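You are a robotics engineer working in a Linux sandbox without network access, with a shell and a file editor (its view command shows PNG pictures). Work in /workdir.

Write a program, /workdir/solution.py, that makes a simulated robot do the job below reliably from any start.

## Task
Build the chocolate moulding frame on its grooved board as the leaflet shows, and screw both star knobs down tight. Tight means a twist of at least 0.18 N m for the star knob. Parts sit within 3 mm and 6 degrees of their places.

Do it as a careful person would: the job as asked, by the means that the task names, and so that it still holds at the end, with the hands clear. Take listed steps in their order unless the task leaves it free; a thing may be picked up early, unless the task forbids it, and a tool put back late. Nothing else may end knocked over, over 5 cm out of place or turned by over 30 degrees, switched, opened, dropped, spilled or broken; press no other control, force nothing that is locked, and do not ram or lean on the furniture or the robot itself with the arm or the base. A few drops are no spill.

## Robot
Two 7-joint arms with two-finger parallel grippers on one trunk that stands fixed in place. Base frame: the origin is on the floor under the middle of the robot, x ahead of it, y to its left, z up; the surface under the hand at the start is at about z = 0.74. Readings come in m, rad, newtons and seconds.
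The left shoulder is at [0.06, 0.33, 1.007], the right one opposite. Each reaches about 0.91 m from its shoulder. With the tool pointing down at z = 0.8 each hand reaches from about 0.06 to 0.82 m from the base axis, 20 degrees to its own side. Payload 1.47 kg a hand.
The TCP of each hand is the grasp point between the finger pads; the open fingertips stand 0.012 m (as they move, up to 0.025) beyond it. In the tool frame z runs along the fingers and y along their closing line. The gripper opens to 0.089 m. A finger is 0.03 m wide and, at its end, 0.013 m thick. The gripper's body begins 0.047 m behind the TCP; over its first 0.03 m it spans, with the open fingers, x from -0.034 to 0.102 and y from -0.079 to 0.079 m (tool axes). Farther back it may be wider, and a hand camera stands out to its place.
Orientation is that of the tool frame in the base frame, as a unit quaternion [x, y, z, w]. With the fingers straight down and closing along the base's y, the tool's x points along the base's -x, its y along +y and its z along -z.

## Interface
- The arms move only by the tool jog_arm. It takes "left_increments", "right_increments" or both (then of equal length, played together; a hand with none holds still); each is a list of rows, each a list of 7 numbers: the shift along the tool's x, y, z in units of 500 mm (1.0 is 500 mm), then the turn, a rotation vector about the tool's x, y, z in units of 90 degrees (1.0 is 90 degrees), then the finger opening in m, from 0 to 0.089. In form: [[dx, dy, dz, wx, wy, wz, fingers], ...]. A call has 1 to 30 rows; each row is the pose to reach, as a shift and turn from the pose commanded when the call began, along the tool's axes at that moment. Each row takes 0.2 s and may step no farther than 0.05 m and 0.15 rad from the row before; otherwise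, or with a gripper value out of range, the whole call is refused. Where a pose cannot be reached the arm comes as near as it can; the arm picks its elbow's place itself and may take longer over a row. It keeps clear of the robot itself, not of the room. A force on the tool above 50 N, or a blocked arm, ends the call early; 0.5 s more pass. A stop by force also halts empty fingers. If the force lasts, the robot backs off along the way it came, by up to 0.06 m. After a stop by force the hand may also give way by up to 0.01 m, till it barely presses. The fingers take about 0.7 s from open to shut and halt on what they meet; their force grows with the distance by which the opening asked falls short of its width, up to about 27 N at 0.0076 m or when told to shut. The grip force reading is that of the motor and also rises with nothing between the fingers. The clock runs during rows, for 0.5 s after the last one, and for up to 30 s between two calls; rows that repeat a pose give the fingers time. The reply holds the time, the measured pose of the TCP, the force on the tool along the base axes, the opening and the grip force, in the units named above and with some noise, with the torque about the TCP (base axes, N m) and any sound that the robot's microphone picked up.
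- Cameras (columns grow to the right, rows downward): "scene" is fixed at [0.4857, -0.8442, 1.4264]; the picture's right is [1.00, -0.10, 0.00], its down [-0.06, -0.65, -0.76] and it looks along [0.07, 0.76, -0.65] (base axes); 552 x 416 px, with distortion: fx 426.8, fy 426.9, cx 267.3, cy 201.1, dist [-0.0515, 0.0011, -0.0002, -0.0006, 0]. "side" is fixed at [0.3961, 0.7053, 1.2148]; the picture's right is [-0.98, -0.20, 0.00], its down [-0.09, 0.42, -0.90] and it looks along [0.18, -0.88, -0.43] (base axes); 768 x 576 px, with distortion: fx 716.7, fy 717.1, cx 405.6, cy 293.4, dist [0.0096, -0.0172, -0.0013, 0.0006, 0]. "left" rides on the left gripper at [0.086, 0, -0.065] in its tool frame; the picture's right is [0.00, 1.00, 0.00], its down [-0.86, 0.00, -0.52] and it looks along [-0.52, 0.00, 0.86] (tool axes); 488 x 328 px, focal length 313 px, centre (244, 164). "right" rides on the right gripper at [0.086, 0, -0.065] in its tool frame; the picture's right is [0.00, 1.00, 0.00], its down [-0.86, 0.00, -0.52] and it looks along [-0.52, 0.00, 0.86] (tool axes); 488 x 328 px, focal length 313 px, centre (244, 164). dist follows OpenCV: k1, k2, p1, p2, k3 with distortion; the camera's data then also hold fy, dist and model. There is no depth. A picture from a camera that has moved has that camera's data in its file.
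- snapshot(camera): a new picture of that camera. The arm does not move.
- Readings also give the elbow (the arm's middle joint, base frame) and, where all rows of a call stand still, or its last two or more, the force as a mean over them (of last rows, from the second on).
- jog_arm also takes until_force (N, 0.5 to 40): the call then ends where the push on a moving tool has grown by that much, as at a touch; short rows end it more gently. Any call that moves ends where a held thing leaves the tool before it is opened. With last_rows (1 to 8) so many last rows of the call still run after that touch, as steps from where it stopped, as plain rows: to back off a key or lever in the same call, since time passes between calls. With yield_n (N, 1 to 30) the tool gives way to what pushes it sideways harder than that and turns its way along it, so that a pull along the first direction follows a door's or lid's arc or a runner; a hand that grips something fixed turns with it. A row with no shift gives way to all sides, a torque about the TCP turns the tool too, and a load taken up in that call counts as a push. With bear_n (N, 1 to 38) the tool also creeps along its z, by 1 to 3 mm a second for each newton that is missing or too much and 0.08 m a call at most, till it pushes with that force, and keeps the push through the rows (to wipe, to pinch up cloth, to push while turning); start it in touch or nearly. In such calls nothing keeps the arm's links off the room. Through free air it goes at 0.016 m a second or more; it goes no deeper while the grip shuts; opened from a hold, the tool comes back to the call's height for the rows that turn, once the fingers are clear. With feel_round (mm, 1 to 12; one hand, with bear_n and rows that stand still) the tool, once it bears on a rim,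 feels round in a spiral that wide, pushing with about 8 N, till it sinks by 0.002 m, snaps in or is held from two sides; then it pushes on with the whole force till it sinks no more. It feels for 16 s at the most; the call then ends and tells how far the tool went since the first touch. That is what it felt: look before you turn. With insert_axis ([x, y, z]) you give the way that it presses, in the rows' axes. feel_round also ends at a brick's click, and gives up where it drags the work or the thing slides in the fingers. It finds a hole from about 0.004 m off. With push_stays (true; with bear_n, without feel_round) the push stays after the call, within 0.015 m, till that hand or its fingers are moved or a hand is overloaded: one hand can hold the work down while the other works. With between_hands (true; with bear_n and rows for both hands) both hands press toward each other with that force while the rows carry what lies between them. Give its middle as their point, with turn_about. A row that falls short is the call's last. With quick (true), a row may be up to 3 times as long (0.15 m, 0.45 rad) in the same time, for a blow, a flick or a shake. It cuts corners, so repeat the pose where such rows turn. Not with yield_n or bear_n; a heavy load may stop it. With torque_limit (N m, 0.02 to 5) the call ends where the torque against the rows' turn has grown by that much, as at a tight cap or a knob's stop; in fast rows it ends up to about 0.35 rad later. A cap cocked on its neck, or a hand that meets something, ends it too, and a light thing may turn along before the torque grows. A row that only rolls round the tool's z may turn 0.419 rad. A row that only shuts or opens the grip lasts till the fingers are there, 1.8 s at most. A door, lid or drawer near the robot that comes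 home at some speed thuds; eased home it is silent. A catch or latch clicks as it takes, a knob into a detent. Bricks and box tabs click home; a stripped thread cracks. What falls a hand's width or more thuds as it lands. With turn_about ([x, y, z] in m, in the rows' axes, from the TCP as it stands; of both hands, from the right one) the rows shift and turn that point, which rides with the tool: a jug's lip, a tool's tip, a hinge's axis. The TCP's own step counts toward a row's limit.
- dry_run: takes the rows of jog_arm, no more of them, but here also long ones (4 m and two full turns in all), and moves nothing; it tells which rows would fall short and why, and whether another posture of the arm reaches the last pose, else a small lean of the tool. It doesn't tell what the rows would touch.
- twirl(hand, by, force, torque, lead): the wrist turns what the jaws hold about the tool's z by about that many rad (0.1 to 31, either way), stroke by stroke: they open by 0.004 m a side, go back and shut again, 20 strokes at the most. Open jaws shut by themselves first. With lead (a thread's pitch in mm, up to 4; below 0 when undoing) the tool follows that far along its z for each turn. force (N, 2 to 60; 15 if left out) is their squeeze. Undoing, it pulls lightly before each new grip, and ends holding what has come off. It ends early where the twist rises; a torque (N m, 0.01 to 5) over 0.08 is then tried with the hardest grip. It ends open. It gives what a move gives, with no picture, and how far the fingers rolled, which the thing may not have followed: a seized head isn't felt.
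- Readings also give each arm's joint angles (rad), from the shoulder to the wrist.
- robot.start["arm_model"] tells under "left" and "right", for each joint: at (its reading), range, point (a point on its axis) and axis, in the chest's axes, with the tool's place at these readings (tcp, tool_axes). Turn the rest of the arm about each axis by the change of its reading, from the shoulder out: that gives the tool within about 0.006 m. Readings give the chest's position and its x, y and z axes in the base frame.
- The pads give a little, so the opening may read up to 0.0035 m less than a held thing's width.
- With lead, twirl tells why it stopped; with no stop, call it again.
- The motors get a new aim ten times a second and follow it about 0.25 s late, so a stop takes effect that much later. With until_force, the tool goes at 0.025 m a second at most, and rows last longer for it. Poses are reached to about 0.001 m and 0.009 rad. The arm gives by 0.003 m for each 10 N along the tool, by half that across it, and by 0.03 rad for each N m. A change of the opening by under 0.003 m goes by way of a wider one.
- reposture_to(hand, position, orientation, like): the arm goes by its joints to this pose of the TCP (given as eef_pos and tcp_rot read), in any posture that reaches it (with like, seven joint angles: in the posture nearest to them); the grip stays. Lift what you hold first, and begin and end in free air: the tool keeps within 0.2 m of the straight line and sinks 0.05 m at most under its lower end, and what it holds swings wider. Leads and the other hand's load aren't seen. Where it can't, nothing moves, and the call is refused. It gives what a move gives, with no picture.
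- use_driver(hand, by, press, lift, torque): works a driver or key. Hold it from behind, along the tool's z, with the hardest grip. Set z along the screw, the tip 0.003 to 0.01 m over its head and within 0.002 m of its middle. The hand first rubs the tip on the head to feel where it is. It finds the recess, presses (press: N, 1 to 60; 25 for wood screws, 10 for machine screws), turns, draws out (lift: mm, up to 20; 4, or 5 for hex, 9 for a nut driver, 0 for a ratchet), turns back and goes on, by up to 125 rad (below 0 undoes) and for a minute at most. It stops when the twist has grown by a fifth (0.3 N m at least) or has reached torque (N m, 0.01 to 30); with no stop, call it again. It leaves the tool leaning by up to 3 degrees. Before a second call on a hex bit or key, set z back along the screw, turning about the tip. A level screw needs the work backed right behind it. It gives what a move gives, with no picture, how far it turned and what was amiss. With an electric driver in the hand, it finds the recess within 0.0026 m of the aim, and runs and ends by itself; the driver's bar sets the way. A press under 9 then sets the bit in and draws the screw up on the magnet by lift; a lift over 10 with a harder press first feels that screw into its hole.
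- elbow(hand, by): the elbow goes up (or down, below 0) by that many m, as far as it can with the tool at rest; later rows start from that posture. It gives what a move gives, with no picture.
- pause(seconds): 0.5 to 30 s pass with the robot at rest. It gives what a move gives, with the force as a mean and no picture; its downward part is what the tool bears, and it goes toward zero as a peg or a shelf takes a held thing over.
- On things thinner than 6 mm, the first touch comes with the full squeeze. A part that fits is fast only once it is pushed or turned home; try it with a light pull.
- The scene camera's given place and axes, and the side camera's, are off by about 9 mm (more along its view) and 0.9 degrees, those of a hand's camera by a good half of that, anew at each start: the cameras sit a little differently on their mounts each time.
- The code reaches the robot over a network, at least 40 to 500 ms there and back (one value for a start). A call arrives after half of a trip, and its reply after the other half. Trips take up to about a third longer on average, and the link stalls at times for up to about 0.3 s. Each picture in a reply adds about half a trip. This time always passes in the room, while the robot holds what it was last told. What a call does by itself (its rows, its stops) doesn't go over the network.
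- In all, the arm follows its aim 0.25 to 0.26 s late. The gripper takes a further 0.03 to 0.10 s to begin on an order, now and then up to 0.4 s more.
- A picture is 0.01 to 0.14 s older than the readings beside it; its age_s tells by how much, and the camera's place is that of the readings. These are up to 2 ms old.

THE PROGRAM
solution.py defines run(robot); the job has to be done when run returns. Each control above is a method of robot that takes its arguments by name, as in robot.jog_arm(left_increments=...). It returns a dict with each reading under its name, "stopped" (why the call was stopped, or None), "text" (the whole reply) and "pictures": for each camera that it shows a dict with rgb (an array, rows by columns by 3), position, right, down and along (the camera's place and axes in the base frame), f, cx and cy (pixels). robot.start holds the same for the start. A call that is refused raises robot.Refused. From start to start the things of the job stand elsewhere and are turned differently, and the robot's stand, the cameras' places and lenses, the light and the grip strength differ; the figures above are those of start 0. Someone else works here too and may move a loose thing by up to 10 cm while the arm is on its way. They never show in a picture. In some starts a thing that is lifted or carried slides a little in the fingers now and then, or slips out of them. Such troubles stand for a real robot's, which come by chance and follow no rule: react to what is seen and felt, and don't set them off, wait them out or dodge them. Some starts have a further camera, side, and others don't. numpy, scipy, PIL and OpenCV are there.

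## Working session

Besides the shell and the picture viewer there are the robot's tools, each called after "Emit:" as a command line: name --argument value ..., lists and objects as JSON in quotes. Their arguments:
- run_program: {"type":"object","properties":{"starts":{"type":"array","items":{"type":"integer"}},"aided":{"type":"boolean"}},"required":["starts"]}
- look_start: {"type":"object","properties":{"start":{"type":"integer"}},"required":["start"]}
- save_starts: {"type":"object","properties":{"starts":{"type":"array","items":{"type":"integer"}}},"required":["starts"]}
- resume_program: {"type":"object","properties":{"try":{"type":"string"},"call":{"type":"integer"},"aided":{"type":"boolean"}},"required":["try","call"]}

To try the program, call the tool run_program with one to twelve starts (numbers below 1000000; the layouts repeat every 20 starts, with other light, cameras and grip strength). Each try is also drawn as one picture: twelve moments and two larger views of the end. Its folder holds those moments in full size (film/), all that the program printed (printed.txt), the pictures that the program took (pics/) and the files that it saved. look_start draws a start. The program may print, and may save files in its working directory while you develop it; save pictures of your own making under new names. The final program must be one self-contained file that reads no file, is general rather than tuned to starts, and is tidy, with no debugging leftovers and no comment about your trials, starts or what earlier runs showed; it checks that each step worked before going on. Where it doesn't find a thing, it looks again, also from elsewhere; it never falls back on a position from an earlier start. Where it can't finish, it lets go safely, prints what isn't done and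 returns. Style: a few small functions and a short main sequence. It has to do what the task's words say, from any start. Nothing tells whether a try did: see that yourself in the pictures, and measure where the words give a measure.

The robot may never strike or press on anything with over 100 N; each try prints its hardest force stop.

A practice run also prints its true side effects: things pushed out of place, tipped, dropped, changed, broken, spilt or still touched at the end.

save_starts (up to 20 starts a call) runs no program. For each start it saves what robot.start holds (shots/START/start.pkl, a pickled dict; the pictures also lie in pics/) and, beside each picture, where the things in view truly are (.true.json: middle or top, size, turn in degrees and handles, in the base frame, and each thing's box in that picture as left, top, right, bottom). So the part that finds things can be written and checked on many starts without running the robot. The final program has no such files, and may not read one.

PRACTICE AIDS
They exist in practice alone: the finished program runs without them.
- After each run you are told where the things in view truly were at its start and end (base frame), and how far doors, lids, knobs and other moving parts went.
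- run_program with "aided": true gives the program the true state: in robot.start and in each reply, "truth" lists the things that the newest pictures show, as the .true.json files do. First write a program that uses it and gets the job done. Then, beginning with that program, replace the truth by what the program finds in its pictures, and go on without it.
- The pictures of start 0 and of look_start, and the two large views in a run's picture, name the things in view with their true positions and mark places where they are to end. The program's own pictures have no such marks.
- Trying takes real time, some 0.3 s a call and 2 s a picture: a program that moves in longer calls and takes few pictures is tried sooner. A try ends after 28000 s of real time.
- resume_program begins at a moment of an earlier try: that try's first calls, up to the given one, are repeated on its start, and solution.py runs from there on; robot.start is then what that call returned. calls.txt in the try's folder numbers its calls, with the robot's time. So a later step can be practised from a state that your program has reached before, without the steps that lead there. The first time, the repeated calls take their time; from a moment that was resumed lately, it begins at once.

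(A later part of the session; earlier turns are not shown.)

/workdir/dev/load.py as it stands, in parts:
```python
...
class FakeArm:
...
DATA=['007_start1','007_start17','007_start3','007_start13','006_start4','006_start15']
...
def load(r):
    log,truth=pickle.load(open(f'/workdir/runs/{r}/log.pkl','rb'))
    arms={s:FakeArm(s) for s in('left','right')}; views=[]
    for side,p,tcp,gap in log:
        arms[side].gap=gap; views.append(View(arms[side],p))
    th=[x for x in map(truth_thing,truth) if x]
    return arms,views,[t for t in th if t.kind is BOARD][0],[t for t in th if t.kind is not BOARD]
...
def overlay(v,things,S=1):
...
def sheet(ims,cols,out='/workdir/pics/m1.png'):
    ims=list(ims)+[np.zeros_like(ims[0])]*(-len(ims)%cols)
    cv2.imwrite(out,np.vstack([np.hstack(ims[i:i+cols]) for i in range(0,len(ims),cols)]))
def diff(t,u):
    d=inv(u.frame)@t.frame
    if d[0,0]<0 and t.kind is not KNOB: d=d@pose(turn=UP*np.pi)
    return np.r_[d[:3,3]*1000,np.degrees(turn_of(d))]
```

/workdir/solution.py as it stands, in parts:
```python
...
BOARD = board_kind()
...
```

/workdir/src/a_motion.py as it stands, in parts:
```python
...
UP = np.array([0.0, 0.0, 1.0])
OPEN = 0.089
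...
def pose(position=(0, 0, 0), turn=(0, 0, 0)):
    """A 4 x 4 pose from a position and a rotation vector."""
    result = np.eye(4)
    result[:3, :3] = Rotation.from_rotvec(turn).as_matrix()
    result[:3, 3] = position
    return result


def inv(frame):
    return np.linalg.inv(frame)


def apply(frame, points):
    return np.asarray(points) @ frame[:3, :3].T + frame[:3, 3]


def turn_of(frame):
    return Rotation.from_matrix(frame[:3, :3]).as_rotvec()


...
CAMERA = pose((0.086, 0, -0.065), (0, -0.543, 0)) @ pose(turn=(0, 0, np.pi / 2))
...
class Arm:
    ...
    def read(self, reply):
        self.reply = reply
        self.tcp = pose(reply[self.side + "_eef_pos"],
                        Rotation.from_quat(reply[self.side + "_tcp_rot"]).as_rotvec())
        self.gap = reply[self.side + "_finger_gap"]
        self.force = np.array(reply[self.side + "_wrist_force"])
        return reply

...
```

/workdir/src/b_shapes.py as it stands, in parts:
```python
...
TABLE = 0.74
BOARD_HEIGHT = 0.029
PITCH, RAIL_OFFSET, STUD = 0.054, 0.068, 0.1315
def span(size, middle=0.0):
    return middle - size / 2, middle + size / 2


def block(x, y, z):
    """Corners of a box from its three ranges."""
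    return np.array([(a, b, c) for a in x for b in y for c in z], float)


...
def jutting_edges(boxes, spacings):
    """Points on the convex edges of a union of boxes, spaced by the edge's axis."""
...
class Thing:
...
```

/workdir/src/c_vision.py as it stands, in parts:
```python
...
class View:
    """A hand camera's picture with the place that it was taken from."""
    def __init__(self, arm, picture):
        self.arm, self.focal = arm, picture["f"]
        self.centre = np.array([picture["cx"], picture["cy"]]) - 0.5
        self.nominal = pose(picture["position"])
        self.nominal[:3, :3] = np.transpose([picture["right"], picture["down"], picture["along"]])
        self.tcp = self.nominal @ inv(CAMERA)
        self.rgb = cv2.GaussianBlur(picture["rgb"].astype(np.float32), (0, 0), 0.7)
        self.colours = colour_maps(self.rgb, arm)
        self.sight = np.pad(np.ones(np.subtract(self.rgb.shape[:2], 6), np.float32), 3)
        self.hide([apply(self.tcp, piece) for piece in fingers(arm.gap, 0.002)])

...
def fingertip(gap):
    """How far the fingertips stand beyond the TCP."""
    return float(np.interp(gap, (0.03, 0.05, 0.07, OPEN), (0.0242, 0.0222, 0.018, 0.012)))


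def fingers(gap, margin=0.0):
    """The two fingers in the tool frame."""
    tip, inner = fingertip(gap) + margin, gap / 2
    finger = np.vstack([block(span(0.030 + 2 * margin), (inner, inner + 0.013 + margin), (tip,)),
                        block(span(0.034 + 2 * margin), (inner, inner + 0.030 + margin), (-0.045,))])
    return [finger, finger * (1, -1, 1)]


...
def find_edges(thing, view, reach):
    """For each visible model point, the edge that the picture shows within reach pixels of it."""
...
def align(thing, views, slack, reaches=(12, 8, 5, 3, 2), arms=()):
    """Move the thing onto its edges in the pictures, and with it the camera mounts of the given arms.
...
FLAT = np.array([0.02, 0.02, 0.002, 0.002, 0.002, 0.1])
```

View /workdir/pics/m1.png

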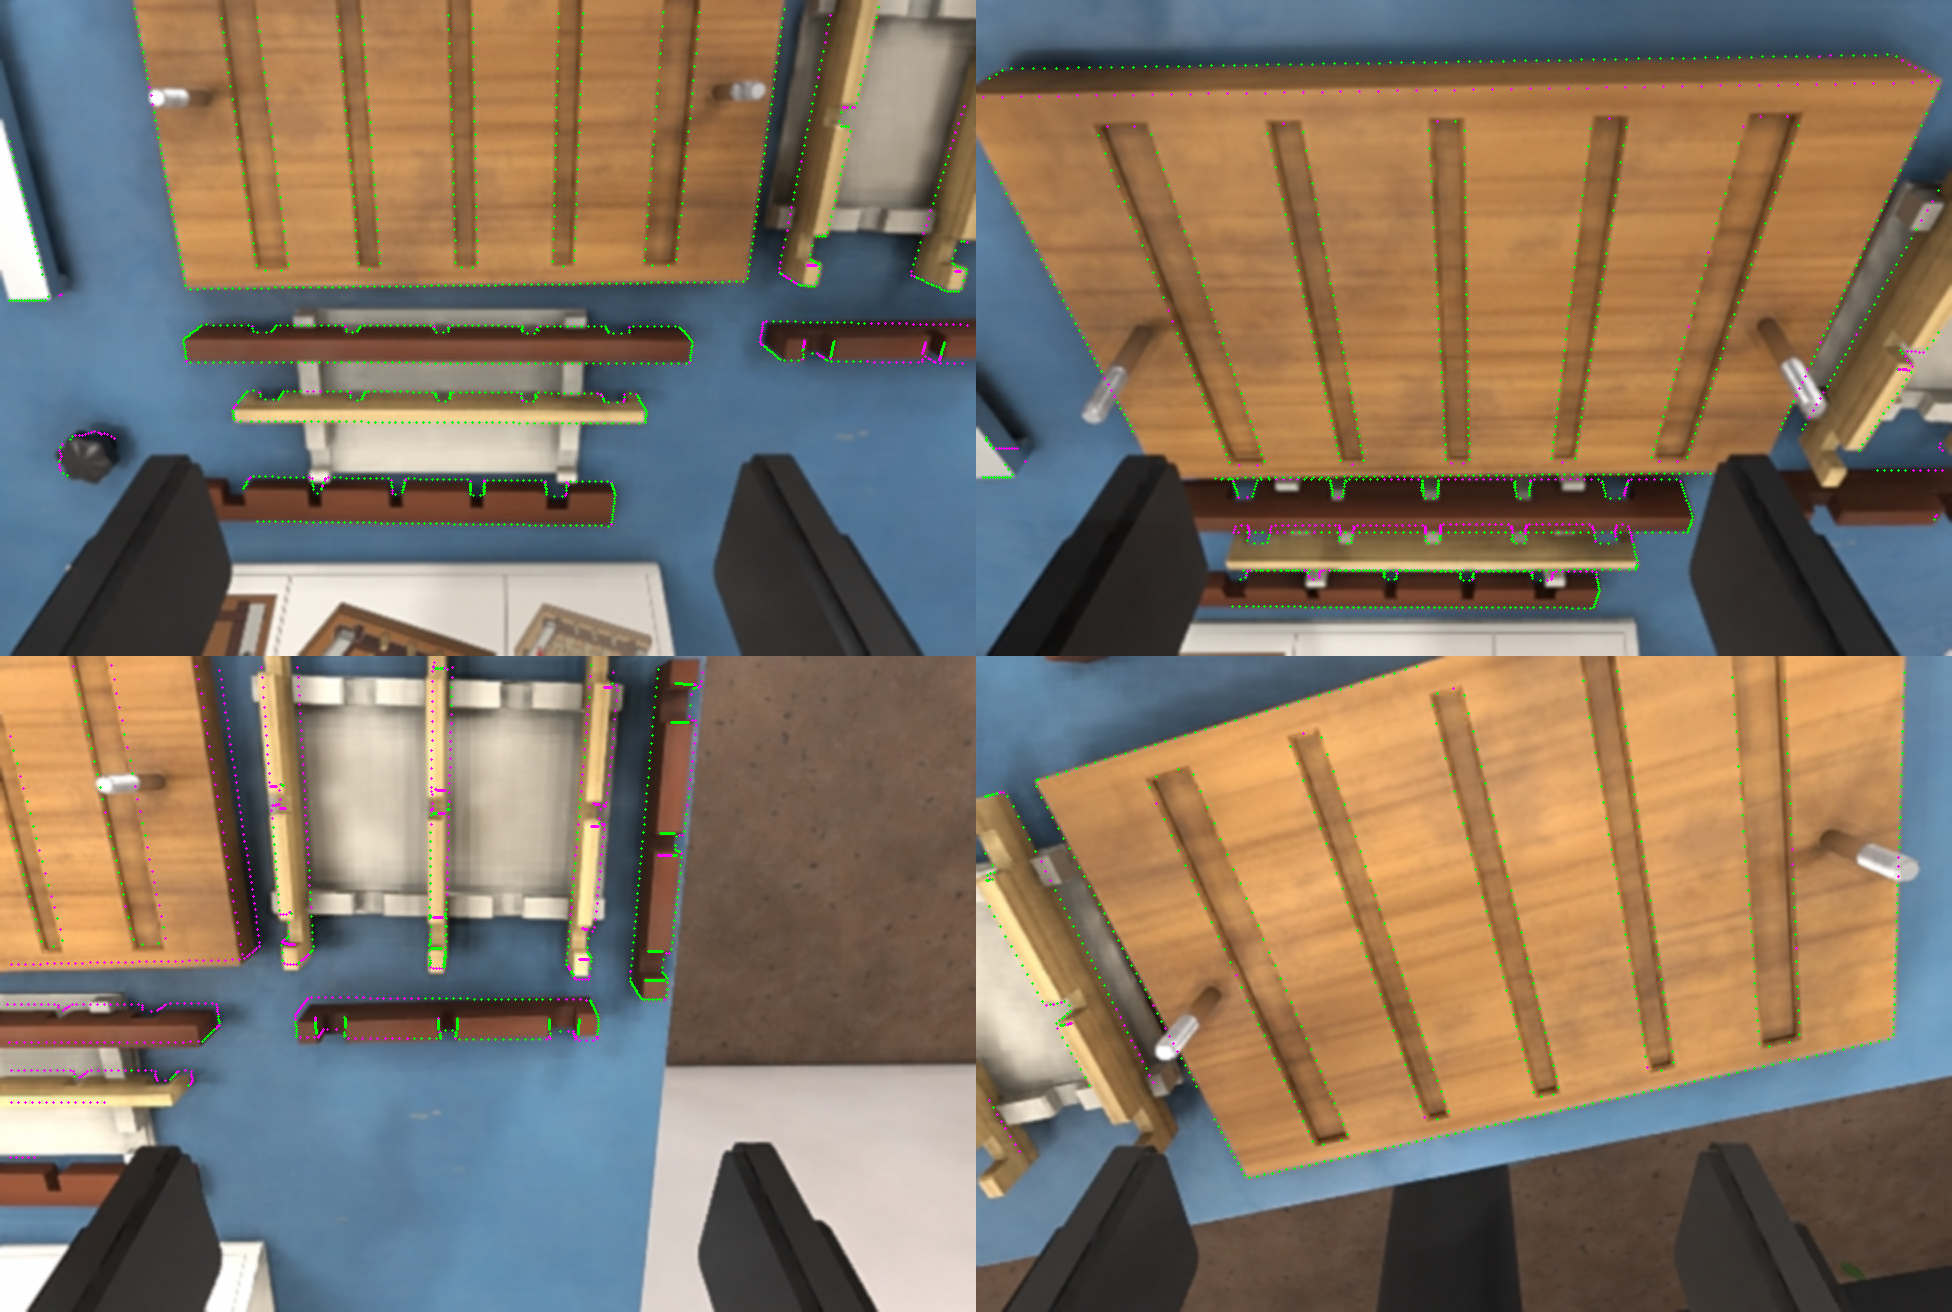

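```bash
cd /workdir && cat > dev/t2.py <<'E'
exec(open('dev/load.py').read())
from scipy.optimize import least_squares
def project(self, points):
    camera = self.camera
    local = (points - camera[:3, 3]) @ camera[:3, :3]
    u=local[..., :2] / np.maximum(local[..., 2:], 0.005)
    e=self.arm.extra
    r2=np.minimum((u**2).sum(-1,keepdims=True),1.2)
    return u*(1+e[0]+e[1]*r2)*np.array([1,1+e[2]]) * self.focal + self.centre+e[3:5]*300
View.project=project
FakeArm.extra=np.zeros(5)
for r in DATA:
  log,_=pickle.load(open(f'/workdir/runs/{r}/log.pkl','rb'))
  print(r,[round(p['age_s'],2) for _,p,_,_ in log], log[0][1]['f'],log[8][1]['f'],log[0][1]['cx'],log[0][1]['cy'])
  print('  moved',[round(np.linalg.norm((View(FakeArm('l'),p).tcp-tcp)[:3,3])*1000,1) for _,p,tcp,_ in log])
  for free in ([0,0,0,0,0],[1,0,0,0,0],[1,1,1,1,1]):
    arms,views,board,th=load(r); A=list(arms.values())
    b=Thing(BOARD,board.frame@pose((0.004,-0.004,0),(0,0,0.02)))
    align(b,views,FLAT*[1,1,3,1,1,1],(24,16,10,6,4,3),A)
    F=b.frame; x=np.r_[np.zeros(4),A[0].mount,A[1].mount,np.zeros(10)]
    for reach in (4,3,2):
        E=[find_edges(b,v,reach) for v in views]
        def res(x,split=False):
            b.frame=F@pose(x[:3],UP*x[3]); A[0].mount=x[4:10];A[1].mount=x[10:16];A[0].extra=x[16:21]*free;A[1].extra=x[21:26]*free
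            o=[((v.project(apply(b.frame,e[0][:,0]))-e[1])*e[2]).sum(1)[e[3]] for v,e in zip(views,E)]
            return o if split else np.concatenate(o+[x*10])
        x=least_squares(res,x,loss='cauchy',f_scale=0.6,x_scale=0.001).x
    o=res(x,1)
    print('  ',diff(b,board)[[0,1,2,5]],x[4:16]*1000,x[16:]*1000 if any(free) else '')
    print('       ',[round(float(np.mean(abs(e))),2) if len(e)>50 else None for e in o])
E
python3 dev/t2.py
```

```text
007_start1 [0.02, 0.03, 0.04, 0.02, 0.05, 0.05, 0.04, 0.04, 0.04, 0.01, 0.04, 0.02, 0.03, 0.02, 0.02, 0.04] 312.8 312.8 244.0 164.0
  moved [np.float64(1.7), np.float64(1.5), np.float64(1.8), np.float64(2.3), np.float64(1.9), np.float64(1.7), np.float64(1.3), np.float64(1.4), np.float64(1.0), np.float64(0.9), np.float64(0.4), np.float64(0.6), np.float64(0.4), np.float64(0.6), np.float64(0.8), np.float64(0.5)]
   [-0.5   0.35  1.33 -0.06] [ 1.89 -1.6  -4.05 12.1  11.97  4.44  2.96  2.56 -1.52  2.89  0.69  0.69] 
        [0.63, 0.48, 0.18, 0.39, 0.55, 0.34, 0.68, 0.42, None, None, 0.83, 1.19, 1.14, 0.34, 0.67, 0.52]
   [-0.53  0.33  1.3  -0.06] [ 1.89 -1.65 -4.76 11.82 11.84  4.49  2.97  2.59 -1.26  3.1   0.7   0.67] [ 2.93  0.    0.    0.    0.   -0.84  0.    0.    0.    0.  ]
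        [0.63, 0.48, 0.17, 0.39, 0.55, 0.33, 0.65, 0.41, None, None, 0.82, 1.17, 1.17, 0.36, 0.67, 0.53]
   [-0.53  0.18  1.7  -0.06] [ 0.6  -0.09 -4.29 13.02  3.68  4.1   3.12  4.17 -1.91  2.87  0.67  0.66] [  0.7    2.02  -4.24 -14.97   4.02   0.41   0.43  -2.41   0.5    5.26]
        [0.54, 0.53, 0.22, 0.35, 0.54, 0.27, 0.6, 0.42, None, None, 0.63, 1.04, 1.1, 0.26, 0.64, 0.56]
007_start17 [0.03, 0.02, 0.02, 0.04, 0.04, 0.04, 0.04, 0.04, 0.04, 0.03, 0.02, 0.04, 0.04, 0.05, 0.03, 0.03] 312.8 312.8 244.0 164.0
  moved [np.float64(0.7), np.float64(0.9), np.float64(0.8), np.float64(1.2), np.float64(0.5), np.float64(1.0), np.float64(1.3), np.float64(1.1), np.float64(0.9), np.float64(0.9), np.float64(1.0), np.float64(0.5), np.float64(0.7), np.float64(0.5), np.float64(0.7), np.float64(0.9)]
   [-0.51  0.13 -1.44  0.48] [-1.73 -0.62 -9.09  0.93 11.39 -2.13 -3.19 -4.44  2.41  3.11 -0.89  5.63] 
        [0.69, 0.38, 0.19, 0.53, 0.72, 0.28, 0.68, 0.62, None, None, 0.62, 0.72, 0.73, 0.36, 0.4, 0.63]
   [-0.5   0.11 -1.37  0.48] [-1.81 -0.41 -7.74  1.68 11.81 -1.93 -3.25 -4.41  1.89  3.09 -0.76  5.67] [-5.08  0.    0.    0.    0.    1.6   0.    0.    0.    0.  ]
        [0.69, 0.39, 0.18, 0.53, 0.72, 0.26, 0.66, 0.64, None, None, 0.64, 0.74, 0.76, 0.36, 0.38, 0.59]
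   [-0.57  0.12 -1.28  0.46] [-0.78  0.24 -9.53 -1.37 14.18 -2.77 -3.8  -3.66  1.83  2.94 -3.89  6.16] [ 4.33 -6.69 -4.43  7.18  5.38  2.65 -4.17 -2.74 -5.56  2.85]
        [0.68, 0.4, 0.17, 0.51, 0.82, 0.26, 0.61, 0.61, None, None, 0.66, 0.81, 0.66, 0.29, 0.41, 0.55]
007_start3 [0.04, 0.03, 0.03, 0.05, 0.05, 0.04, 0.05, 0.03, 0.05, 0.05, 0.03, 0.05, 0.03, 0.04, 0.05, 0.04] 312.8 312.8 244.0 164.0
  moved [np.float64(1.6), np.float64(2.1), np.float64(1.3), np.float64(1.9), np.float64(1.0), np.float64(1.6), np.float64(1.4), np.float64(1.5), np.float64(0.8), np.float64(0.8), np.float64(0.3), np.float64(0.5), np.float64(0.3), np.float64(0.9), np.float64(0.7), np.float64(0.5)]
   [-0.21 -0.29  1.55  0.24] [  1.83   3.7    2.65   6.02   8.08   8.62   1.58   0.28 -13.46  -2.98  -6.91  -9.68] 
        [1.11, None, 0.21, 0.53, 0.64, 0.32, 0.64, 0.47, None, None, 0.44, 0.79, 0.78, 0.26, 0.97, 0.6]
   [-0.22 -0.31  1.62  0.23] [  1.73   3.81   2.6    6.28   8.34   8.76   1.64   0.37 -12.81  -2.7   -7.17  -9.54] [-0.07  0.    0.    0.    0.   -2.72  0.    0.    0.    0.  ]
        [1.15, None, 0.23, 0.52, 0.63, 0.31, 0.64, 0.47, None, None, 0.44, 0.8, 0.79, 0.26, 0.97, 0.61]
   [-0.26 -0.32  1.88  0.2 ] [  0.75   5.89   0.75   6.07   3.91   8.61   1.32   1.96 -14.15  -4.82  -6.58  -8.6 ] [ 6.15  0.13 -3.55 -8.59  7.17  1.47  0.37 -3.67 -0.59  7.51]
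        [1.11, None, 0.37, 0.45, 0.6, 0.28, 0.58, 0.47, None, None, 0.36, 0.64, 0.82, 0.31, 0.84, 0.67]
007_start13 [0.03, 0.03, 0.03, 0.03, 0.03, 0.03, 0.03, 0.03, 0.04, 0.02, 0.03, 0.03, 0.04, 0.05, 0.04, 0.04] 312.8 312.8 244.0 164.0
  moved [np.float64(1.0), np.float64(1.3), np.float64(1.1), np.float64(1.1), np.float64(0.9), np.float64(1.0), np.float64(0.8), np.float64(0.4), np.float64(0.9), np.float64(0.8), np.float64(0.6), np.float64(0.5), np.float64(0.1), np.float64(0.7), np.float64(0.9), np.float64(0.7)]
   [-0.28 -0.44  0.43  0.26] [ 3.98  4.97 -3.01  0.59 -0.38  1.1  -4.62 -0.14  5.29  3.48 -2.13  4.87] 
        [0.88, None, 0.29, 0.41, 0.51, 0.26, 0.5, 0.43, None, None, 0.56, 0.92, 0.5, 0.23, 0.42, 0.47]
   [-0.28 -0.44  0.45  0.27] [ 3.94  5.03 -2.89  0.77 -0.25  1.07 -4.64 -0.15  5.16  3.42 -2.06  4.86] [-0.56  0.    0.    0.    0.    0.44  0.    0.    0.    0.  ]
        [0.88, None, 0.28, 0.41, 0.52, 0.26, 0.5, 0.43, None, None, 0.56, 0.92, 0.49, 0.24, 0.42, 0.47]
   [-0.29 -0.49  0.63  0.26] [ 3.63  6.27 -3.14  0.76 -2.7   0.95 -4.68  0.71  4.58  1.69 -1.61  5.11] [ 1.47 -2.22 -4.48 -4.01  4.08  2.48 -0.78 -1.73  0.34  4.77]
        [0.88, None, 0.33, 0.4, 0.5, 0.27, 0.5, 0.44, None, None, 0.44, 0.89, 0.5, 0.24, 0.35, 0.45]
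006_start4 [0.03, 0.02, 0.03, 0.02, 0.02, 0.03, 0.02, 0.03, 0.01, 0.02, 0.04, 0.03, 0.04, 0.03, 0.04, 0.03] 312.8 312.8 244.0 164.0
  moved [np.float64(1.4), np.float64(1.6), np.float64(1.0), np.float64(1.5), np.float64(1.3), np.float64(1.4), np.float64(1.2), np.float64(1.2), np.float64(0.7), np.float64(0.3), np.float64(0.4), np.float64(0.6), np.float64(0.3), np.float64(0.5), np.float64(0.9), np.float64(0.8)]
   [ 0.6   0.65 -1.6  -0.2 ] [-3.22  2.14 -9.19  6.84 -3.28 -4.28  1.26 -0.03  3.38 -4.66  7.86  4.95] 
        [0.96, None, None, 0.54, 0.65, 0.32, 0.75, 0.37, 1.34, None, None, 0.38, 0.64, 0.23, 0.75, 0.51]
   [ 0.59  0.65 -1.69 -0.21] [-3.13  1.96 -9.55  6.29 -3.56 -4.25  1.08 -0.14  2.85 -4.97  8.47  5.04] [1.64 0.   0.   0.   0.   2.4  0.   0.   0.   0.  ]
        [0.94, None, None, 0.52, 0.67, 0.32, 0.74, 0.39, 1.32, None, None, 0.37, 0.64, 0.23, 0.75, 0.51]
   [ 0.62  0.69 -1.94 -0.19] [-2.73  1.58 -9.32  5.32 -1.1  -4.77  0.99 -1.49  3.8  -3.73  2.93  4.91] [ 1.57 -0.98  1.02  4.33  0.16  0.73 -5.93  2.78 -6.72 -6.06]
        [1.01, None, None, 0.38, 0.69, 0.34, 0.68, 0.38, 1.29, None, None, 0.28, 0.7, 0.26, 0.76, 0.5]
006_start15 [0.05, 0.04, 0.04, 0.05, 0.04, 0.04, 0.03, 0.04, 0.05, 0.06, 0.04, 0.04, 0.03, 0.04, 0.06, 0.04] 312.8 312.8 244.0 164.0
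  moved [np.float64(1.1), np.float64(1.1), np.float64(1.3), np.float64(1.2), np.float64(0.9), np.float64(1.4), np.float64(1.6), np.float64(1.1), np.float64(1.2), np.float64(0.5), np.float64(2.2), np.float64(0.9), np.float64(1.0), np.float64(0.4), np.float64(0.7), np.float64(0.3)]
   [-0.36 -0.12 -1.4   0.2 ] [  2.97   1.53  -9.68   9.9    4.59   7.75   4.08   1.46 -11.22   2.61   1.02   6.62] 
        [1.09, None, 0.33, 0.37, 0.63, 0.35, 0.62, 0.54, 1.39, None, 0.45, 0.42, 0.57, 0.32, 0.7, 0.5]
   [-0.38 -0.1  -1.41  0.19] [  3.09   1.4  -10.55   9.4    4.16   7.72   4.28   1.64 -10.15   3.28   0.38   6.71] [ 3.14  0.    0.    0.    0.   -3.75  0.    0.    0.    0.  ]
        [1.06, None, 0.33, 0.36, 0.65, 0.34, 0.63, 0.5, 1.41, None, 0.41, 0.41, 0.55, 0.32, 0.69, 0.53]
   [-0.36 -0.05 -1.34  0.18] [  3.86   1.64 -10.47   9.54   6.81   7.15   4.01   1.92  -9.91   4.25  -0.78   7.21] [ 2.89  0.12 -1.47  5.85  0.73 -2.94 -3.74 -2.11 -2.24 -0.2 ]
        [1.06, None, 0.28, 0.37, 0.63, 0.34, 0.63, 0.46, 1.48, None, 0.46, 0.36, 0.59, 0.31, 0.7, 0.49]
```

```bash
cd /workdir && head -c 1500 runs/007_start1/calls.txt; python3 - <<'E'
exec(open('dev/load.py').read())
log=pickle.load(open('runs/003_start4/log.pkl','rb'))
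for r in log[:8]:
    s=list(r['pictures'])[0]; p=r['pictures'][s]
    tcp=pose(r[s+'_eef_pos'],Rotation.from_quat(r[s+'_tcp_rot']).as_rotvec())
    d=inv(tcp)@View(FakeArm('l'),p).tcp
    print(s,d[:3,3]*1000,turn_of(d)*1000,p['position'],p['right'])
log,_=pickle.load(open('runs/007_start1/log.pkl','rb'))
for s,p,tcp,g in log:
    d=inv(tcp)@View(FakeArm('l'),p).tcp
    print(s,d[:3,3]*1000,turn_of(d)*1000)
E
```

```text
1 2.3 s reposture_to
2 9.1 s reposture_to
3 11.9 s jog_arm
4 12.0 s snapshot
5 14.3 s jog_arm
6 14.4 s snapshot
7 16.5 s jog_arm
8 16.6 s snapshot
9 18.6 s jog_arm
10 18.7 s snapshot
11 20.5 s jog_arm
12 20.6 s snapshot
13 24.6 s jog_arm
14 24.7 s snapshot
15 28.3 s jog_arm
16 28.4 s snapshot
17 31.4 s jog_arm
18 31.5 s snapshot
19 36.7 s jog_arm
20 38.1 s jog_arm
21 40.8 s jog_arm
22 40.8 s snapshot
23 42.9 s jog_arm
24 42.9 s snapshot
25 45.1 s jog_arm
26 45.2 s snapshot
27 47.0 s jog_arm
28 47.1 s snapshot
29 49.6 s jog_arm
30 49.7 s snapshot
31 53.8 s jog_arm
32 53.8 s snapshot
33 57.5 s jog_arm
34 57.5 s snapshot
35 60.6 s jog_arm
36 60.6 s snapshot
37 65.9 s jog_arm
38 67.1 s jog_armTraceback (most recent call last):
  File "<stdin>", line 5, in <module>
KeyError: 'right_eef_pos'
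```

```bash
cd /workdir && python3 - <<'E'
exec(open('dev/load.py').read())
log=pickle.load(open('runs/003_start4/log.pkl','rb'))
print(log[0].keys()); print(log[0]['text']); print({k:v for k,v in list(log[0]['pictures'].values())[0].items() if k!='rgb'})
for r in ('007_start1','007_start13'):
  log,_=pickle.load(open(f'runs/{r}/log.pkl','rb'))
  for s,p,tcp,g in log:
    d=inv(tcp)@View(FakeArm('l'),p).tcp
    print(s,d[:3,3]*1000,turn_of(d)*1000)
for k in (0,1,2,3,4):
  st=pickle.load(open(f'shots/{k}/start.pkl','rb'))
  for s in('left','right'):
    tcp=pose(st[s+'_eef_pos'],Rotation.from_quat(st[s+'_tcp_rot']).as_rotvec())
    d=inv(tcp)@View(FakeArm('l'),st['pictures'][s]).tcp
    print('start',k,s,d[:3,3]*1000,turn_of(d)*1000)
E
```

```text
dict_keys(['stopped', 'text', 'taken', 'pictures'])
taken
{'position': array([ 0.33, -0.04,  1.06]), 'right': array([-0.,  1., -0.]), 'down': array([1., 0., 0.]), 'along': array([ 0., -0., -1.]), 'f': 312.8, 'cx': 244.0, 'cy': 164.0, 'age_s': 0.014}
right [ 1.03  0.8  -1.09] [-0.26 -1.78 -0.58]
right [ 1.23  0.36 -0.83] [-1.39 -2.64 -1.62]
right [ 1.33  0.7  -1.02] [-0.67 -2.02 -0.47]
right [ 1.97  1.12 -0.63] [-0.52 -0.35 -1.06]
right [ 0.82  0.96 -1.37] [-1.65 -2.45  0.38]
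right [ 1.44 -0.63 -0.77] [-1.58  1.09 -0.38]
right [-0.27 -0.88 -0.9 ] [ 1.42 -0.94 -0.84]
right [-1.18  0.04 -0.73] [ 2.09 -1.5  -2.  ]
left [ 0.8  -0.55  0.16] [-1.83 -3.24 -0.64]
left [ 0.85 -0.34 -0.1 ] [-1.1  -0.84  1.17]
left [ 0.39 -0.01 -0.12] [-1.06 -2.62 -1.65]
left [ 0.35 -0.35 -0.28] [-0.78 -0.45 -2.39]
left [ 0.34 -0.06  0.09] [-1.4  -0.6  -0.81]
left [ 0.57  0.04 -0.14] [ 0.19 -2.12  0.52]
left [0.55 0.53 0.05] [ 0.86 -0.9  -1.41]
left [ 0.34  0.24 -0.24] [-1.28  3.29 -0.02]
right [1.   0.11 0.04] [ 0.69 -2.71  0.01]
right [ 0.97  0.62 -0.69] [ 0.77 -2.14  0.55]
right [ 0.87  0.5  -0.45] [0.32 0.64 0.24]
right [ 1.03  0.19 -0.13] [-0.08 -1.44 -0.24]
right [ 0.72 -0.05 -0.47] [ 0.03 -0.94  0.73]
right [ 0.73 -0.38 -0.51] [-1.6  -1.57 -0.58]
right [ 0.26 -0.35 -0.61] [-0.46  0.21  0.69]
right [-0.3   0.19 -0.19] [-0.39 -0.03 -1.73]
left [ 0.78 -0.41 -0.1 ] [ 0.18 -0.54  0.42]
left [ 0.61 -0.49 -0.1 ] [ 0.8  -0.15  0.05]
left [ 0.03 -0.56  0.11] [ 0.2  -2.02 -0.75]
left [ 0.19 -0.42  0.1 ] [-1.26 -1.98  0.04]
left [ 0.11 -0.02  0.06] [ 0.19 -0.66 -1.01]
left [0.71 0.04 0.04] [-0.32  1.37  1.16]
left [0.84 0.24 0.29] [-0.49  1.73 -1.01]
left [-0.1   0.69  0.16] [-0.89  0.08  1.25]
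start 0 left [ 0.5  -0.07 -0.1 ] [-0.08  0.03 -0.29]
start 0 right [ 0.67  0.76 -0.84] [-0.09 -0.47  1.38]
start 1 left [ 0.31 -0.37 -0.44] [-1.52 -1.55 -0.37]
start 1 right [ 0.92  0.77 -1.1 ] [-1.62 -1.14 -0.78]
start 2 left [-0.26  0.61 -0.11] [-0.19 -0.44 -0.3 ]
start 2 right [-0.4  -0.56 -0.83] [-0.1  -1.5  -0.41]
start 3 left [ 0.17 -0.35 -0.39] [-1.24 -2.14 -1.87]
start 3 right [ 0.74  0.48 -1.31] [-0.96 -2.44 -1.39]
start 4 left [-0.16  0.12  0.15] [ 1.3   0.61 -0.02]
start 4 right [ 0.22 -0.9  -0.78] [1.49 0.25 0.09]
```

```bash
cd /workdir && cat > dev/t2.py <<'E'
exec(open('dev/load.py').read())
from scipy.optimize import least_squares
for r in DATA:
  log,_=pickle.load(open(f'/workdir/runs/{r}/log.pkl','rb'))
  print(r)
  for model in ('given','tcp'):
   for side in ('right','left'):
    arms,views,board,th=load(r); A=arms[side]
    if model=='tcp':
        for v,l in zip(views,log): v.nominal=l[2]@CAMERA
    views=[v for v in views if v.arm is A]
    b=Thing(BOARD,board.frame@pose((0.004,-0.004,0),(0,0,0.02)))
    align(b,views,np.array([.02,.02,.01,.02,.02,.1]),(24,16,10,6,4,3,2,2),[A])
    o=[]
    for v in views:
        e=find_edges(b,v,3); 
        o.append(((v.project(apply(b.frame,e[0][:,0]))-e[1])*e[2]).sum(1)[e[3]] if len(e[0]) else [])
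    print('  ',model,side,diff(b,board),A.mount*1000,[round(float(np.mean(abs(e))),2) if len(e)>50 else None for e in o])
E
python3 dev/t2.py
```

```text
007_start1
   given right [-0.82 -0.04  0.33  0.11  0.05 -0.08] [ 2.49  2.19 -0.59  3.08  2.35  1.01] [0.71, 0.43, 0.15, 0.34, 0.5, 0.23, 0.5, 0.41]
   given left [ 0.46  0.54 -1.09  0.09  0.06 -0.05] [ 4.53 -3.26 -1.95 10.72  4.22  2.96] [None, None, 0.62, 1.03, 0.49, 0.2, 0.22, 0.38]
   tcp right [ 0.21  0.55 -1.28 -0.02 -0.05 -0.03] [ 2.77  1.74 -0.15  2.2   1.96 -0.35] [0.66, 0.53, 0.15, 0.51, 0.52, 0.24, 0.46, 0.43]
   tcp left [ 0.36  0.24  0.08  0.07 -0.   -0.02] [ 4.44 -3.11 -3.21 10.38  5.59  2.41] [None, None, 0.61, 1.07, 0.48, 0.2, 0.29, 0.38]
007_start17
   given right [-0.16  0.39 -0.16  0.02 -0.04  0.47] [-2.76 -3.55  1.34  3.78 -2.36  5.15] [0.68, 0.43, 0.12, 0.49, 0.52, 0.21, 0.51, 0.61]
   given left [-1.02 -0.32 -0.99 -0.02  0.01  0.44] [-2.15 -1.46 -9.07 -2.89 12.51 -1.55] [None, None, 0.59, 0.93, 0.55, 0.22, 0.23, 0.32]
   tcp right [-0.27 -0.26 -0.9  -0.06 -0.07  0.4 ] [-2.68 -4.2   1.33  2.23 -1.35  6.23] [0.78, 0.5, 0.15, 0.54, 0.55, 0.21, 0.51, 0.63]
   tcp left [-0.28 -0.12 -1.77 -0.03 -0.03  0.7 ] [-2.56 -2.21 -8.51 -3.15 14.09 -3.52] [None, None, 0.59, 0.74, 0.48, 0.23, 0.23, 0.34]
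007_start3
   given right [-0.59 -0.47  0.41  0.06  0.03  0.28] [  0.86  -0.36 -12.4   -3.47  -4.63  -9.31] [1.46, None, 0.19, 0.5, 0.55, 0.21, 0.51, 0.61]
   given left [ 0.56  0.33 -0.72  0.08  0.04  0.27] [2.9  2.21 5.14 4.18 3.87 6.8 ] [None, None, 0.36, 0.58, 0.52, 0.16, 0.39, 0.56]
   tcp right [ 0.16 -0.02 -1.14  0.04 -0.1   0.4 ] [  0.43  -1.11 -12.1   -4.46  -3.28 -12.87] [1.49, None, 0.28, 0.61, 0.6, 0.23, 0.53, 0.63]
   tcp left [ 0.25 -0.29 -0.86 -0.06  0.05  0.35] [2.59 2.2  5.18 3.82 5.69 5.36] [None, None, 0.37, 0.62, 0.5, 0.19, 0.36, 0.54]
007_start13
   given right [-0.49 -0.69 -0.2   0.11 -0.06  0.32] [-4.82 -0.26  5.92  3.86 -1.37  4.49] [0.98, None, 0.15, 0.48, 0.48, 0.21, 0.47, 0.41]
   given left [-0.08 -0.29 -0.16  0.13 -0.05  0.26] [ 4.42  4.58 -2.41  0.18 -1.95  0.59] [None, None, 0.6, 1.09, 0.46, 0.21, 0.34, 0.54]
   tcp right [-0.34 -0.46 -0.12  0.06 -0.05  0.31] [-5.3  -0.14  5.2   4.17 -0.01  4.95] [1.26, None, 0.32, 0.54, 0.5, 0.29, 0.46, 0.42]
   tcp left [-0.48 -0.57 -0.91  0.01 -0.05  0.37] [ 4.71  3.83 -1.79 -0.2  -1.87 -1.05] [None, None, 0.53, 1.0, 0.5, 0.2, 0.4, 0.56]
006_start4
   given right [ 1.07  0.5  -0.42 -0.03 -0.13 -0.31] [ 1.85  0.92  2.36 -3.45  5.68  5.41] [1.23, None, None, 0.33, 0.54, 0.27, 0.51, 0.31]
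   given left [ 0.12  0.78 -0.56 -0.03 -0.11 -0.13] [ -3.59   2.71 -10.03   6.96  -1.87  -4.31] [1.98, None, None, 0.26, 0.54, 0.21, 0.52, 0.41]
   tcp right [ 0.06  0.5  -0.35  0.01 -0.05 -0.14] [ 1.64  1.28  1.45 -3.07  6.3   3.24] [1.92, None, None, 0.33, 0.59, 0.24, 0.52, 0.35]
   tcp left [ 0.14  0.34 -0.83 -0.04 -0.04 -0.33] [-2.54  2.34 -9.91  7.19 -5.97 -0.96] [2.32, None, None, 0.26, 0.55, 0.23, 0.49, 0.47]
006_start15
   given right [-0.03  0.33 -0.61  0.04 -0.07  0.17] [  3.82   1.75 -11.55   1.98   1.6    6.68] [1.26, None, 0.25, 0.36, 0.47, 0.2, 0.53, 0.38]
   given left [-0.66 -0.59 -0.78  0.08 -0.    0.19] [ 2.87  1.93 -9.98  9.9   5.06  8.29] [1.7, None, 0.19, 0.42, 0.48, 0.19, 0.58, 0.4]
   tcp right [-0.22 -0.47 -1.17  0.09 -0.11  0.18] [  4.43   1.68 -11.9    2.31   0.36   6.03] [1.36, None, 0.36, 0.4, 0.48, 0.23, 0.53, 0.41]
   tcp left [-0.21 -0.6  -1.72  0.15  0.08 -0.1 ] [ 3.46  0.73 -8.94  6.99  3.61 12.84] [2.2, None, 0.7, 0.41, 0.53, 0.22, 0.68, 0.42]
```

```bash
cd /workdir && sed -i 's/^BOARD_HEIGHT = 0.029/BOARD_HEIGHT = 0.028/' src/b_shapes.py && python3 - <<'E'
s=open('src/c_vision.py').read()
s=s.replace('''        self.nominal = pose(picture["position"])
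''','''        self.nominal = arm.tcp @ CAMERA
''').replace('''        self.tcp = self.nominal @ inv(CAMERA)
''','').replace('apply(self.tcp, piece) for piece in fingers(arm.gap, 0.002)','apply(arm.tcp, piece) for piece in fingers(arm.gap, 0.001)')
s=s.replace('(0.03, 0.05, 0.07, OPEN), (0.0242, 0.0222, 0.018, 0.012)','(0.03, 0.05, 0.07, OPEN), (0.025, 0.0232, 0.019, 0.0125)')
open('src/c_vision.py','w').write(s)
s=open('dev/load.py').read()
s=s.replace("arms[side].gap=gap;","arms[side].gap=gap; arms[side].tcp=tcp;")
open('dev/load.py','w').write(s)
E
cat > dev/t2.py <<'E'
exec(open('dev/load.py').read())
ims=[]
for r in DATA:
    arms,views,board,th=load(r)
    b=Thing(BOARD,board.frame@pose((0.004,-0.004,0),(0,0,0.02)))
    align(b,views,FLAT,(24,16,10,6,4,3,2,2),list(arms.values()))
    o=[]
    for v in views:
        e=find_edges(b,v,3); 
        o.append(((v.project(apply(b.frame,e[0][:,0]))-e[1])*e[2]).sum(1)[e[3]] if len(e[0]) else [])
    print(r,round(b.score,2),diff(b,board),[round(float(np.mean(abs(e))),2) if len(e)>50 else None for e in o])
    if r=='006_start4': sheet([overlay(views[i],[b],2) for i in (0,8,4,6)],2)
E
python3 dev/t2.py
```

```text
007_start1 0.91 [-0.    0.77  0.39  0.04  0.04 -0.04] [0.41, 0.56, 0.19, 0.43, 0.47, 0.28, 0.55, 0.42, None, None, 0.53, 0.77, 0.4, 0.21, 0.27, 0.5]
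007_start17 0.86 [-0.49 -0.13 -0.31 -0.02 -0.01  0.48] [0.61, 0.42, 0.14, 0.39, 0.57, 0.23, 0.54, 0.69, None, None, 0.64, 0.61, 0.47, 0.24, 0.25, 0.38]
007_start3 0.86 [-0.05  0.4  -0.39  0.07  0.04  0.33] [1.45, None, 0.17, 0.49, 0.57, 0.21, 0.58, 0.63, None, None, 0.35, 0.46, 0.54, 0.16, 0.43, 0.67]
007_start13 0.85 [-0.27 -0.25  0.23  0.03 -0.04  0.26] [0.9, None, 0.24, 0.51, 0.46, 0.19, 0.49, 0.45, None, None, 0.51, 1.0, 0.45, 0.23, 0.4, 0.62]
006_start4 0.88 [ 0.39  0.24 -0.02 -0.03 -0.08 -0.11] [0.99, None, None, 0.28, 0.54, 0.24, 0.49, 0.33, 1.97, None, None, 0.23, 0.57, 0.23, 0.62, 0.46]
006_start15 0.86 [-0.2  -0.45 -0.8   0.04 -0.04  0.17] [0.9, None, 0.32, 0.38, 0.46, 0.25, 0.73, 0.38, 1.52, None, 1.05, 0.42, 0.44, 0.22, 0.65, 0.42]
```

View /workdir/pics/m1.png

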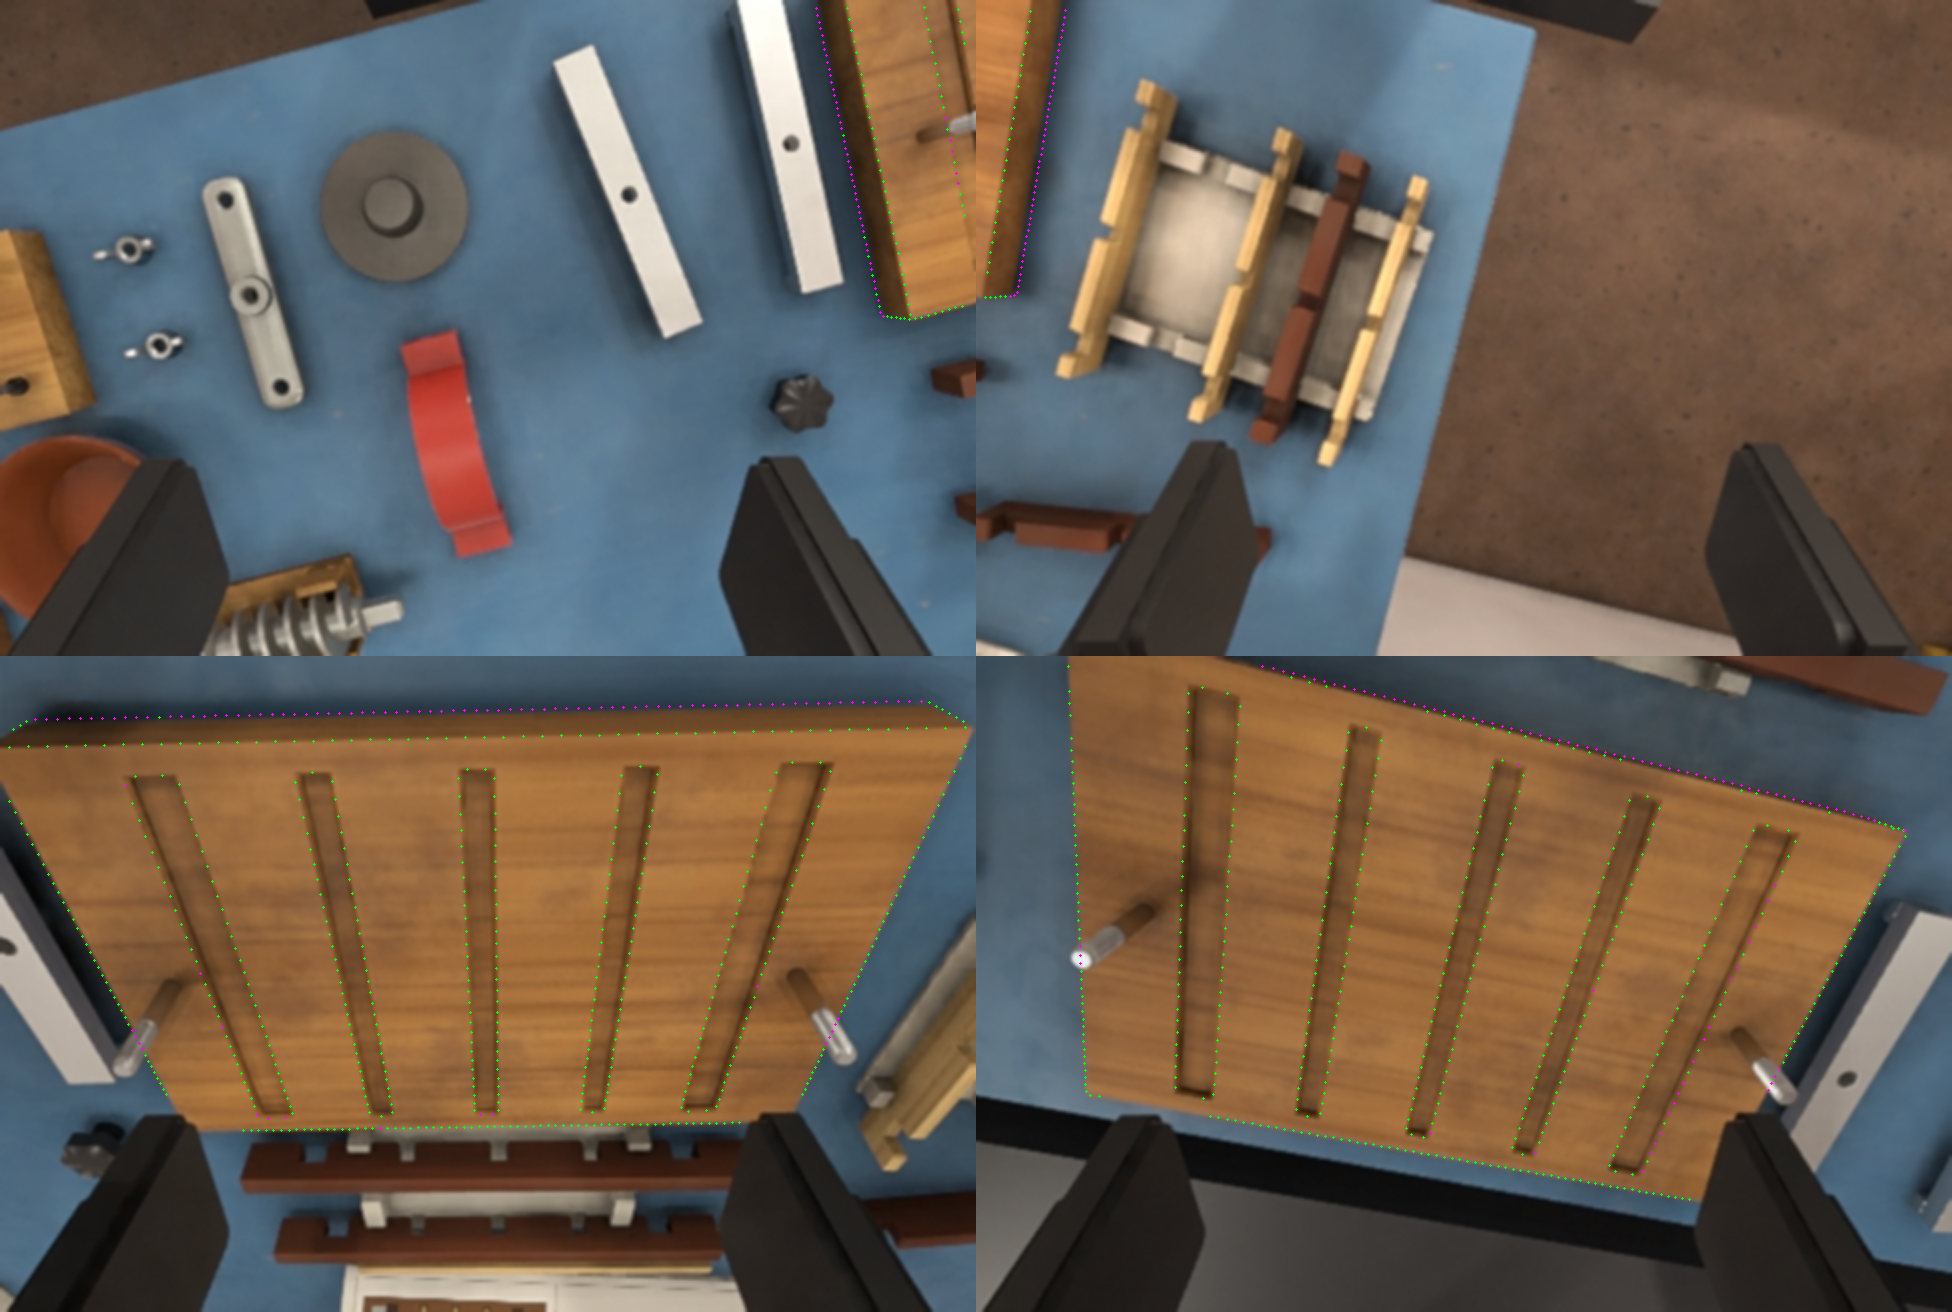

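```bash
cd /workdir && cat > dev/t2.py <<'E'
exec(open('dev/load.py').read())
D=[load(r) for r in DATA]
for h in (0.026,0.025,0.024,0.023):
  body=[block(span(0.316),span(0.2),(-h,0))]; BOARD.pieces=body; BOARD.edges=jutting_edges(body,[0.004]*3)
  for arms,views,board,th in D[:6:2]:
    b=Thing(BOARD,board.frame@pose((0.004,-0.004,0),(0,0,0.02)))
    align(b,views,FLAT,(24,16,10,6,4,3,2,2),list(arms.values()))
    o=[];low=[]
    for v in views:
        e=find_edges(b,v,3)
        if not len(e[0]): o.append([]); continue
        r=((v.project(apply(b.frame,e[0][:,0]))-e[1])*e[2]).sum(1)
        o.append(r[e[3]]); low+=list(r[e[3]&(e[0][:,0,2]<-h+1e-4)])
    print(h,round(b.score,2),diff(b,board),round(np.mean(low),2),[round(float(np.mean(abs(e))),2) if len(e)>50 else None for e in o])
E
python3 dev/t2.py
```

```text
0.026 0.95 [ 0.01  0.74  0.37  0.05  0.05 -0.05] 0.75 [0.26, 0.52, 0.21, 0.34, 0.35, 0.3, 0.53, 0.41, None, None, 0.39, 0.41, 0.29, 0.19, 0.27, 0.47]
0.026 0.91 [-0.05  0.44 -0.32  0.06  0.03  0.33] 1.26 [1.08, None, 0.21, 0.43, 0.44, 0.22, 0.55, 0.63, None, None, 0.32, 0.43, 0.4, 0.17, 0.41, 0.69]
0.026 0.92 [ 0.39  0.28  0.09 -0.04 -0.09 -0.11] 1.16 [0.57, None, None, 0.28, 0.41, 0.25, 0.49, 0.35, 1.29, None, None, 0.24, 0.43, 0.23, 0.61, 0.47]
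0.025 0.95 [ 0.01  0.69  0.32  0.07  0.05 -0.06] 0.57 [0.25, 0.5, 0.21, 0.3, 0.3, 0.31, 0.5, 0.4, None, None, 0.35, 0.26, 0.27, 0.19, 0.27, 0.48]
0.025 0.91 [-0.05  0.44 -0.33  0.06  0.04  0.33] 1.13 [0.93, None, 0.2, 0.43, 0.38, 0.22, 0.56, 0.62, None, None, 0.31, 0.42, 0.34, 0.17, 0.41, 0.67]
0.025 0.93 [ 0.39  0.28  0.09 -0.04 -0.08 -0.11] 0.87 [0.35, None, None, 0.3, 0.34, 0.25, 0.48, 0.35, 0.89, None, None, 0.23, 0.36, 0.23, 0.62, 0.48]
0.024 0.96 [ 0.    0.62  0.24  0.08  0.05 -0.07] 0.38 [0.28, 0.48, 0.24, 0.29, 0.29, 0.31, 0.45, 0.39, None, None, 0.25, 0.26, 0.3, 0.2, 0.26, 0.48]
0.024 0.91 [-0.05  0.39 -0.38  0.07  0.03  0.32] 0.99 [0.74, None, 0.17, 0.44, 0.33, 0.2, 0.56, 0.61, None, None, 0.28, 0.36, 0.33, 0.17, 0.41, 0.67]
0.024 0.93 [ 0.39  0.22 -0.04 -0.02 -0.06 -0.11] 0.61 [0.43, None, None, 0.3, 0.28, 0.25, 0.45, 0.36, 0.41, None, None, 0.22, 0.35, 0.23, 0.61, 0.47]
0.023 0.96 [ 0.    0.57  0.24  0.09  0.05 -0.07] 0.2 [0.33, 0.47, 0.27, 0.27, 0.31, 0.3, 0.45, 0.36, None, None, 0.27, 0.26, 0.34, 0.22, 0.25, 0.47]
0.023 0.91 [-0.06  0.33 -0.48  0.07  0.04  0.33] 0.83 [0.57, None, 0.16, 0.4, 0.35, 0.2, 0.51, 0.59, None, None, 0.29, 0.35, 0.38, 0.16, 0.4, 0.64]
0.023 0.93 [ 0.39  0.17 -0.16 -0.02 -0.07 -0.11] 0.39 [0.65, None, None, 0.29, 0.32, 0.26, 0.44, 0.37, 0.28, None, None, 0.23, 0.34, 0.23, 0.59, 0.43]
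```

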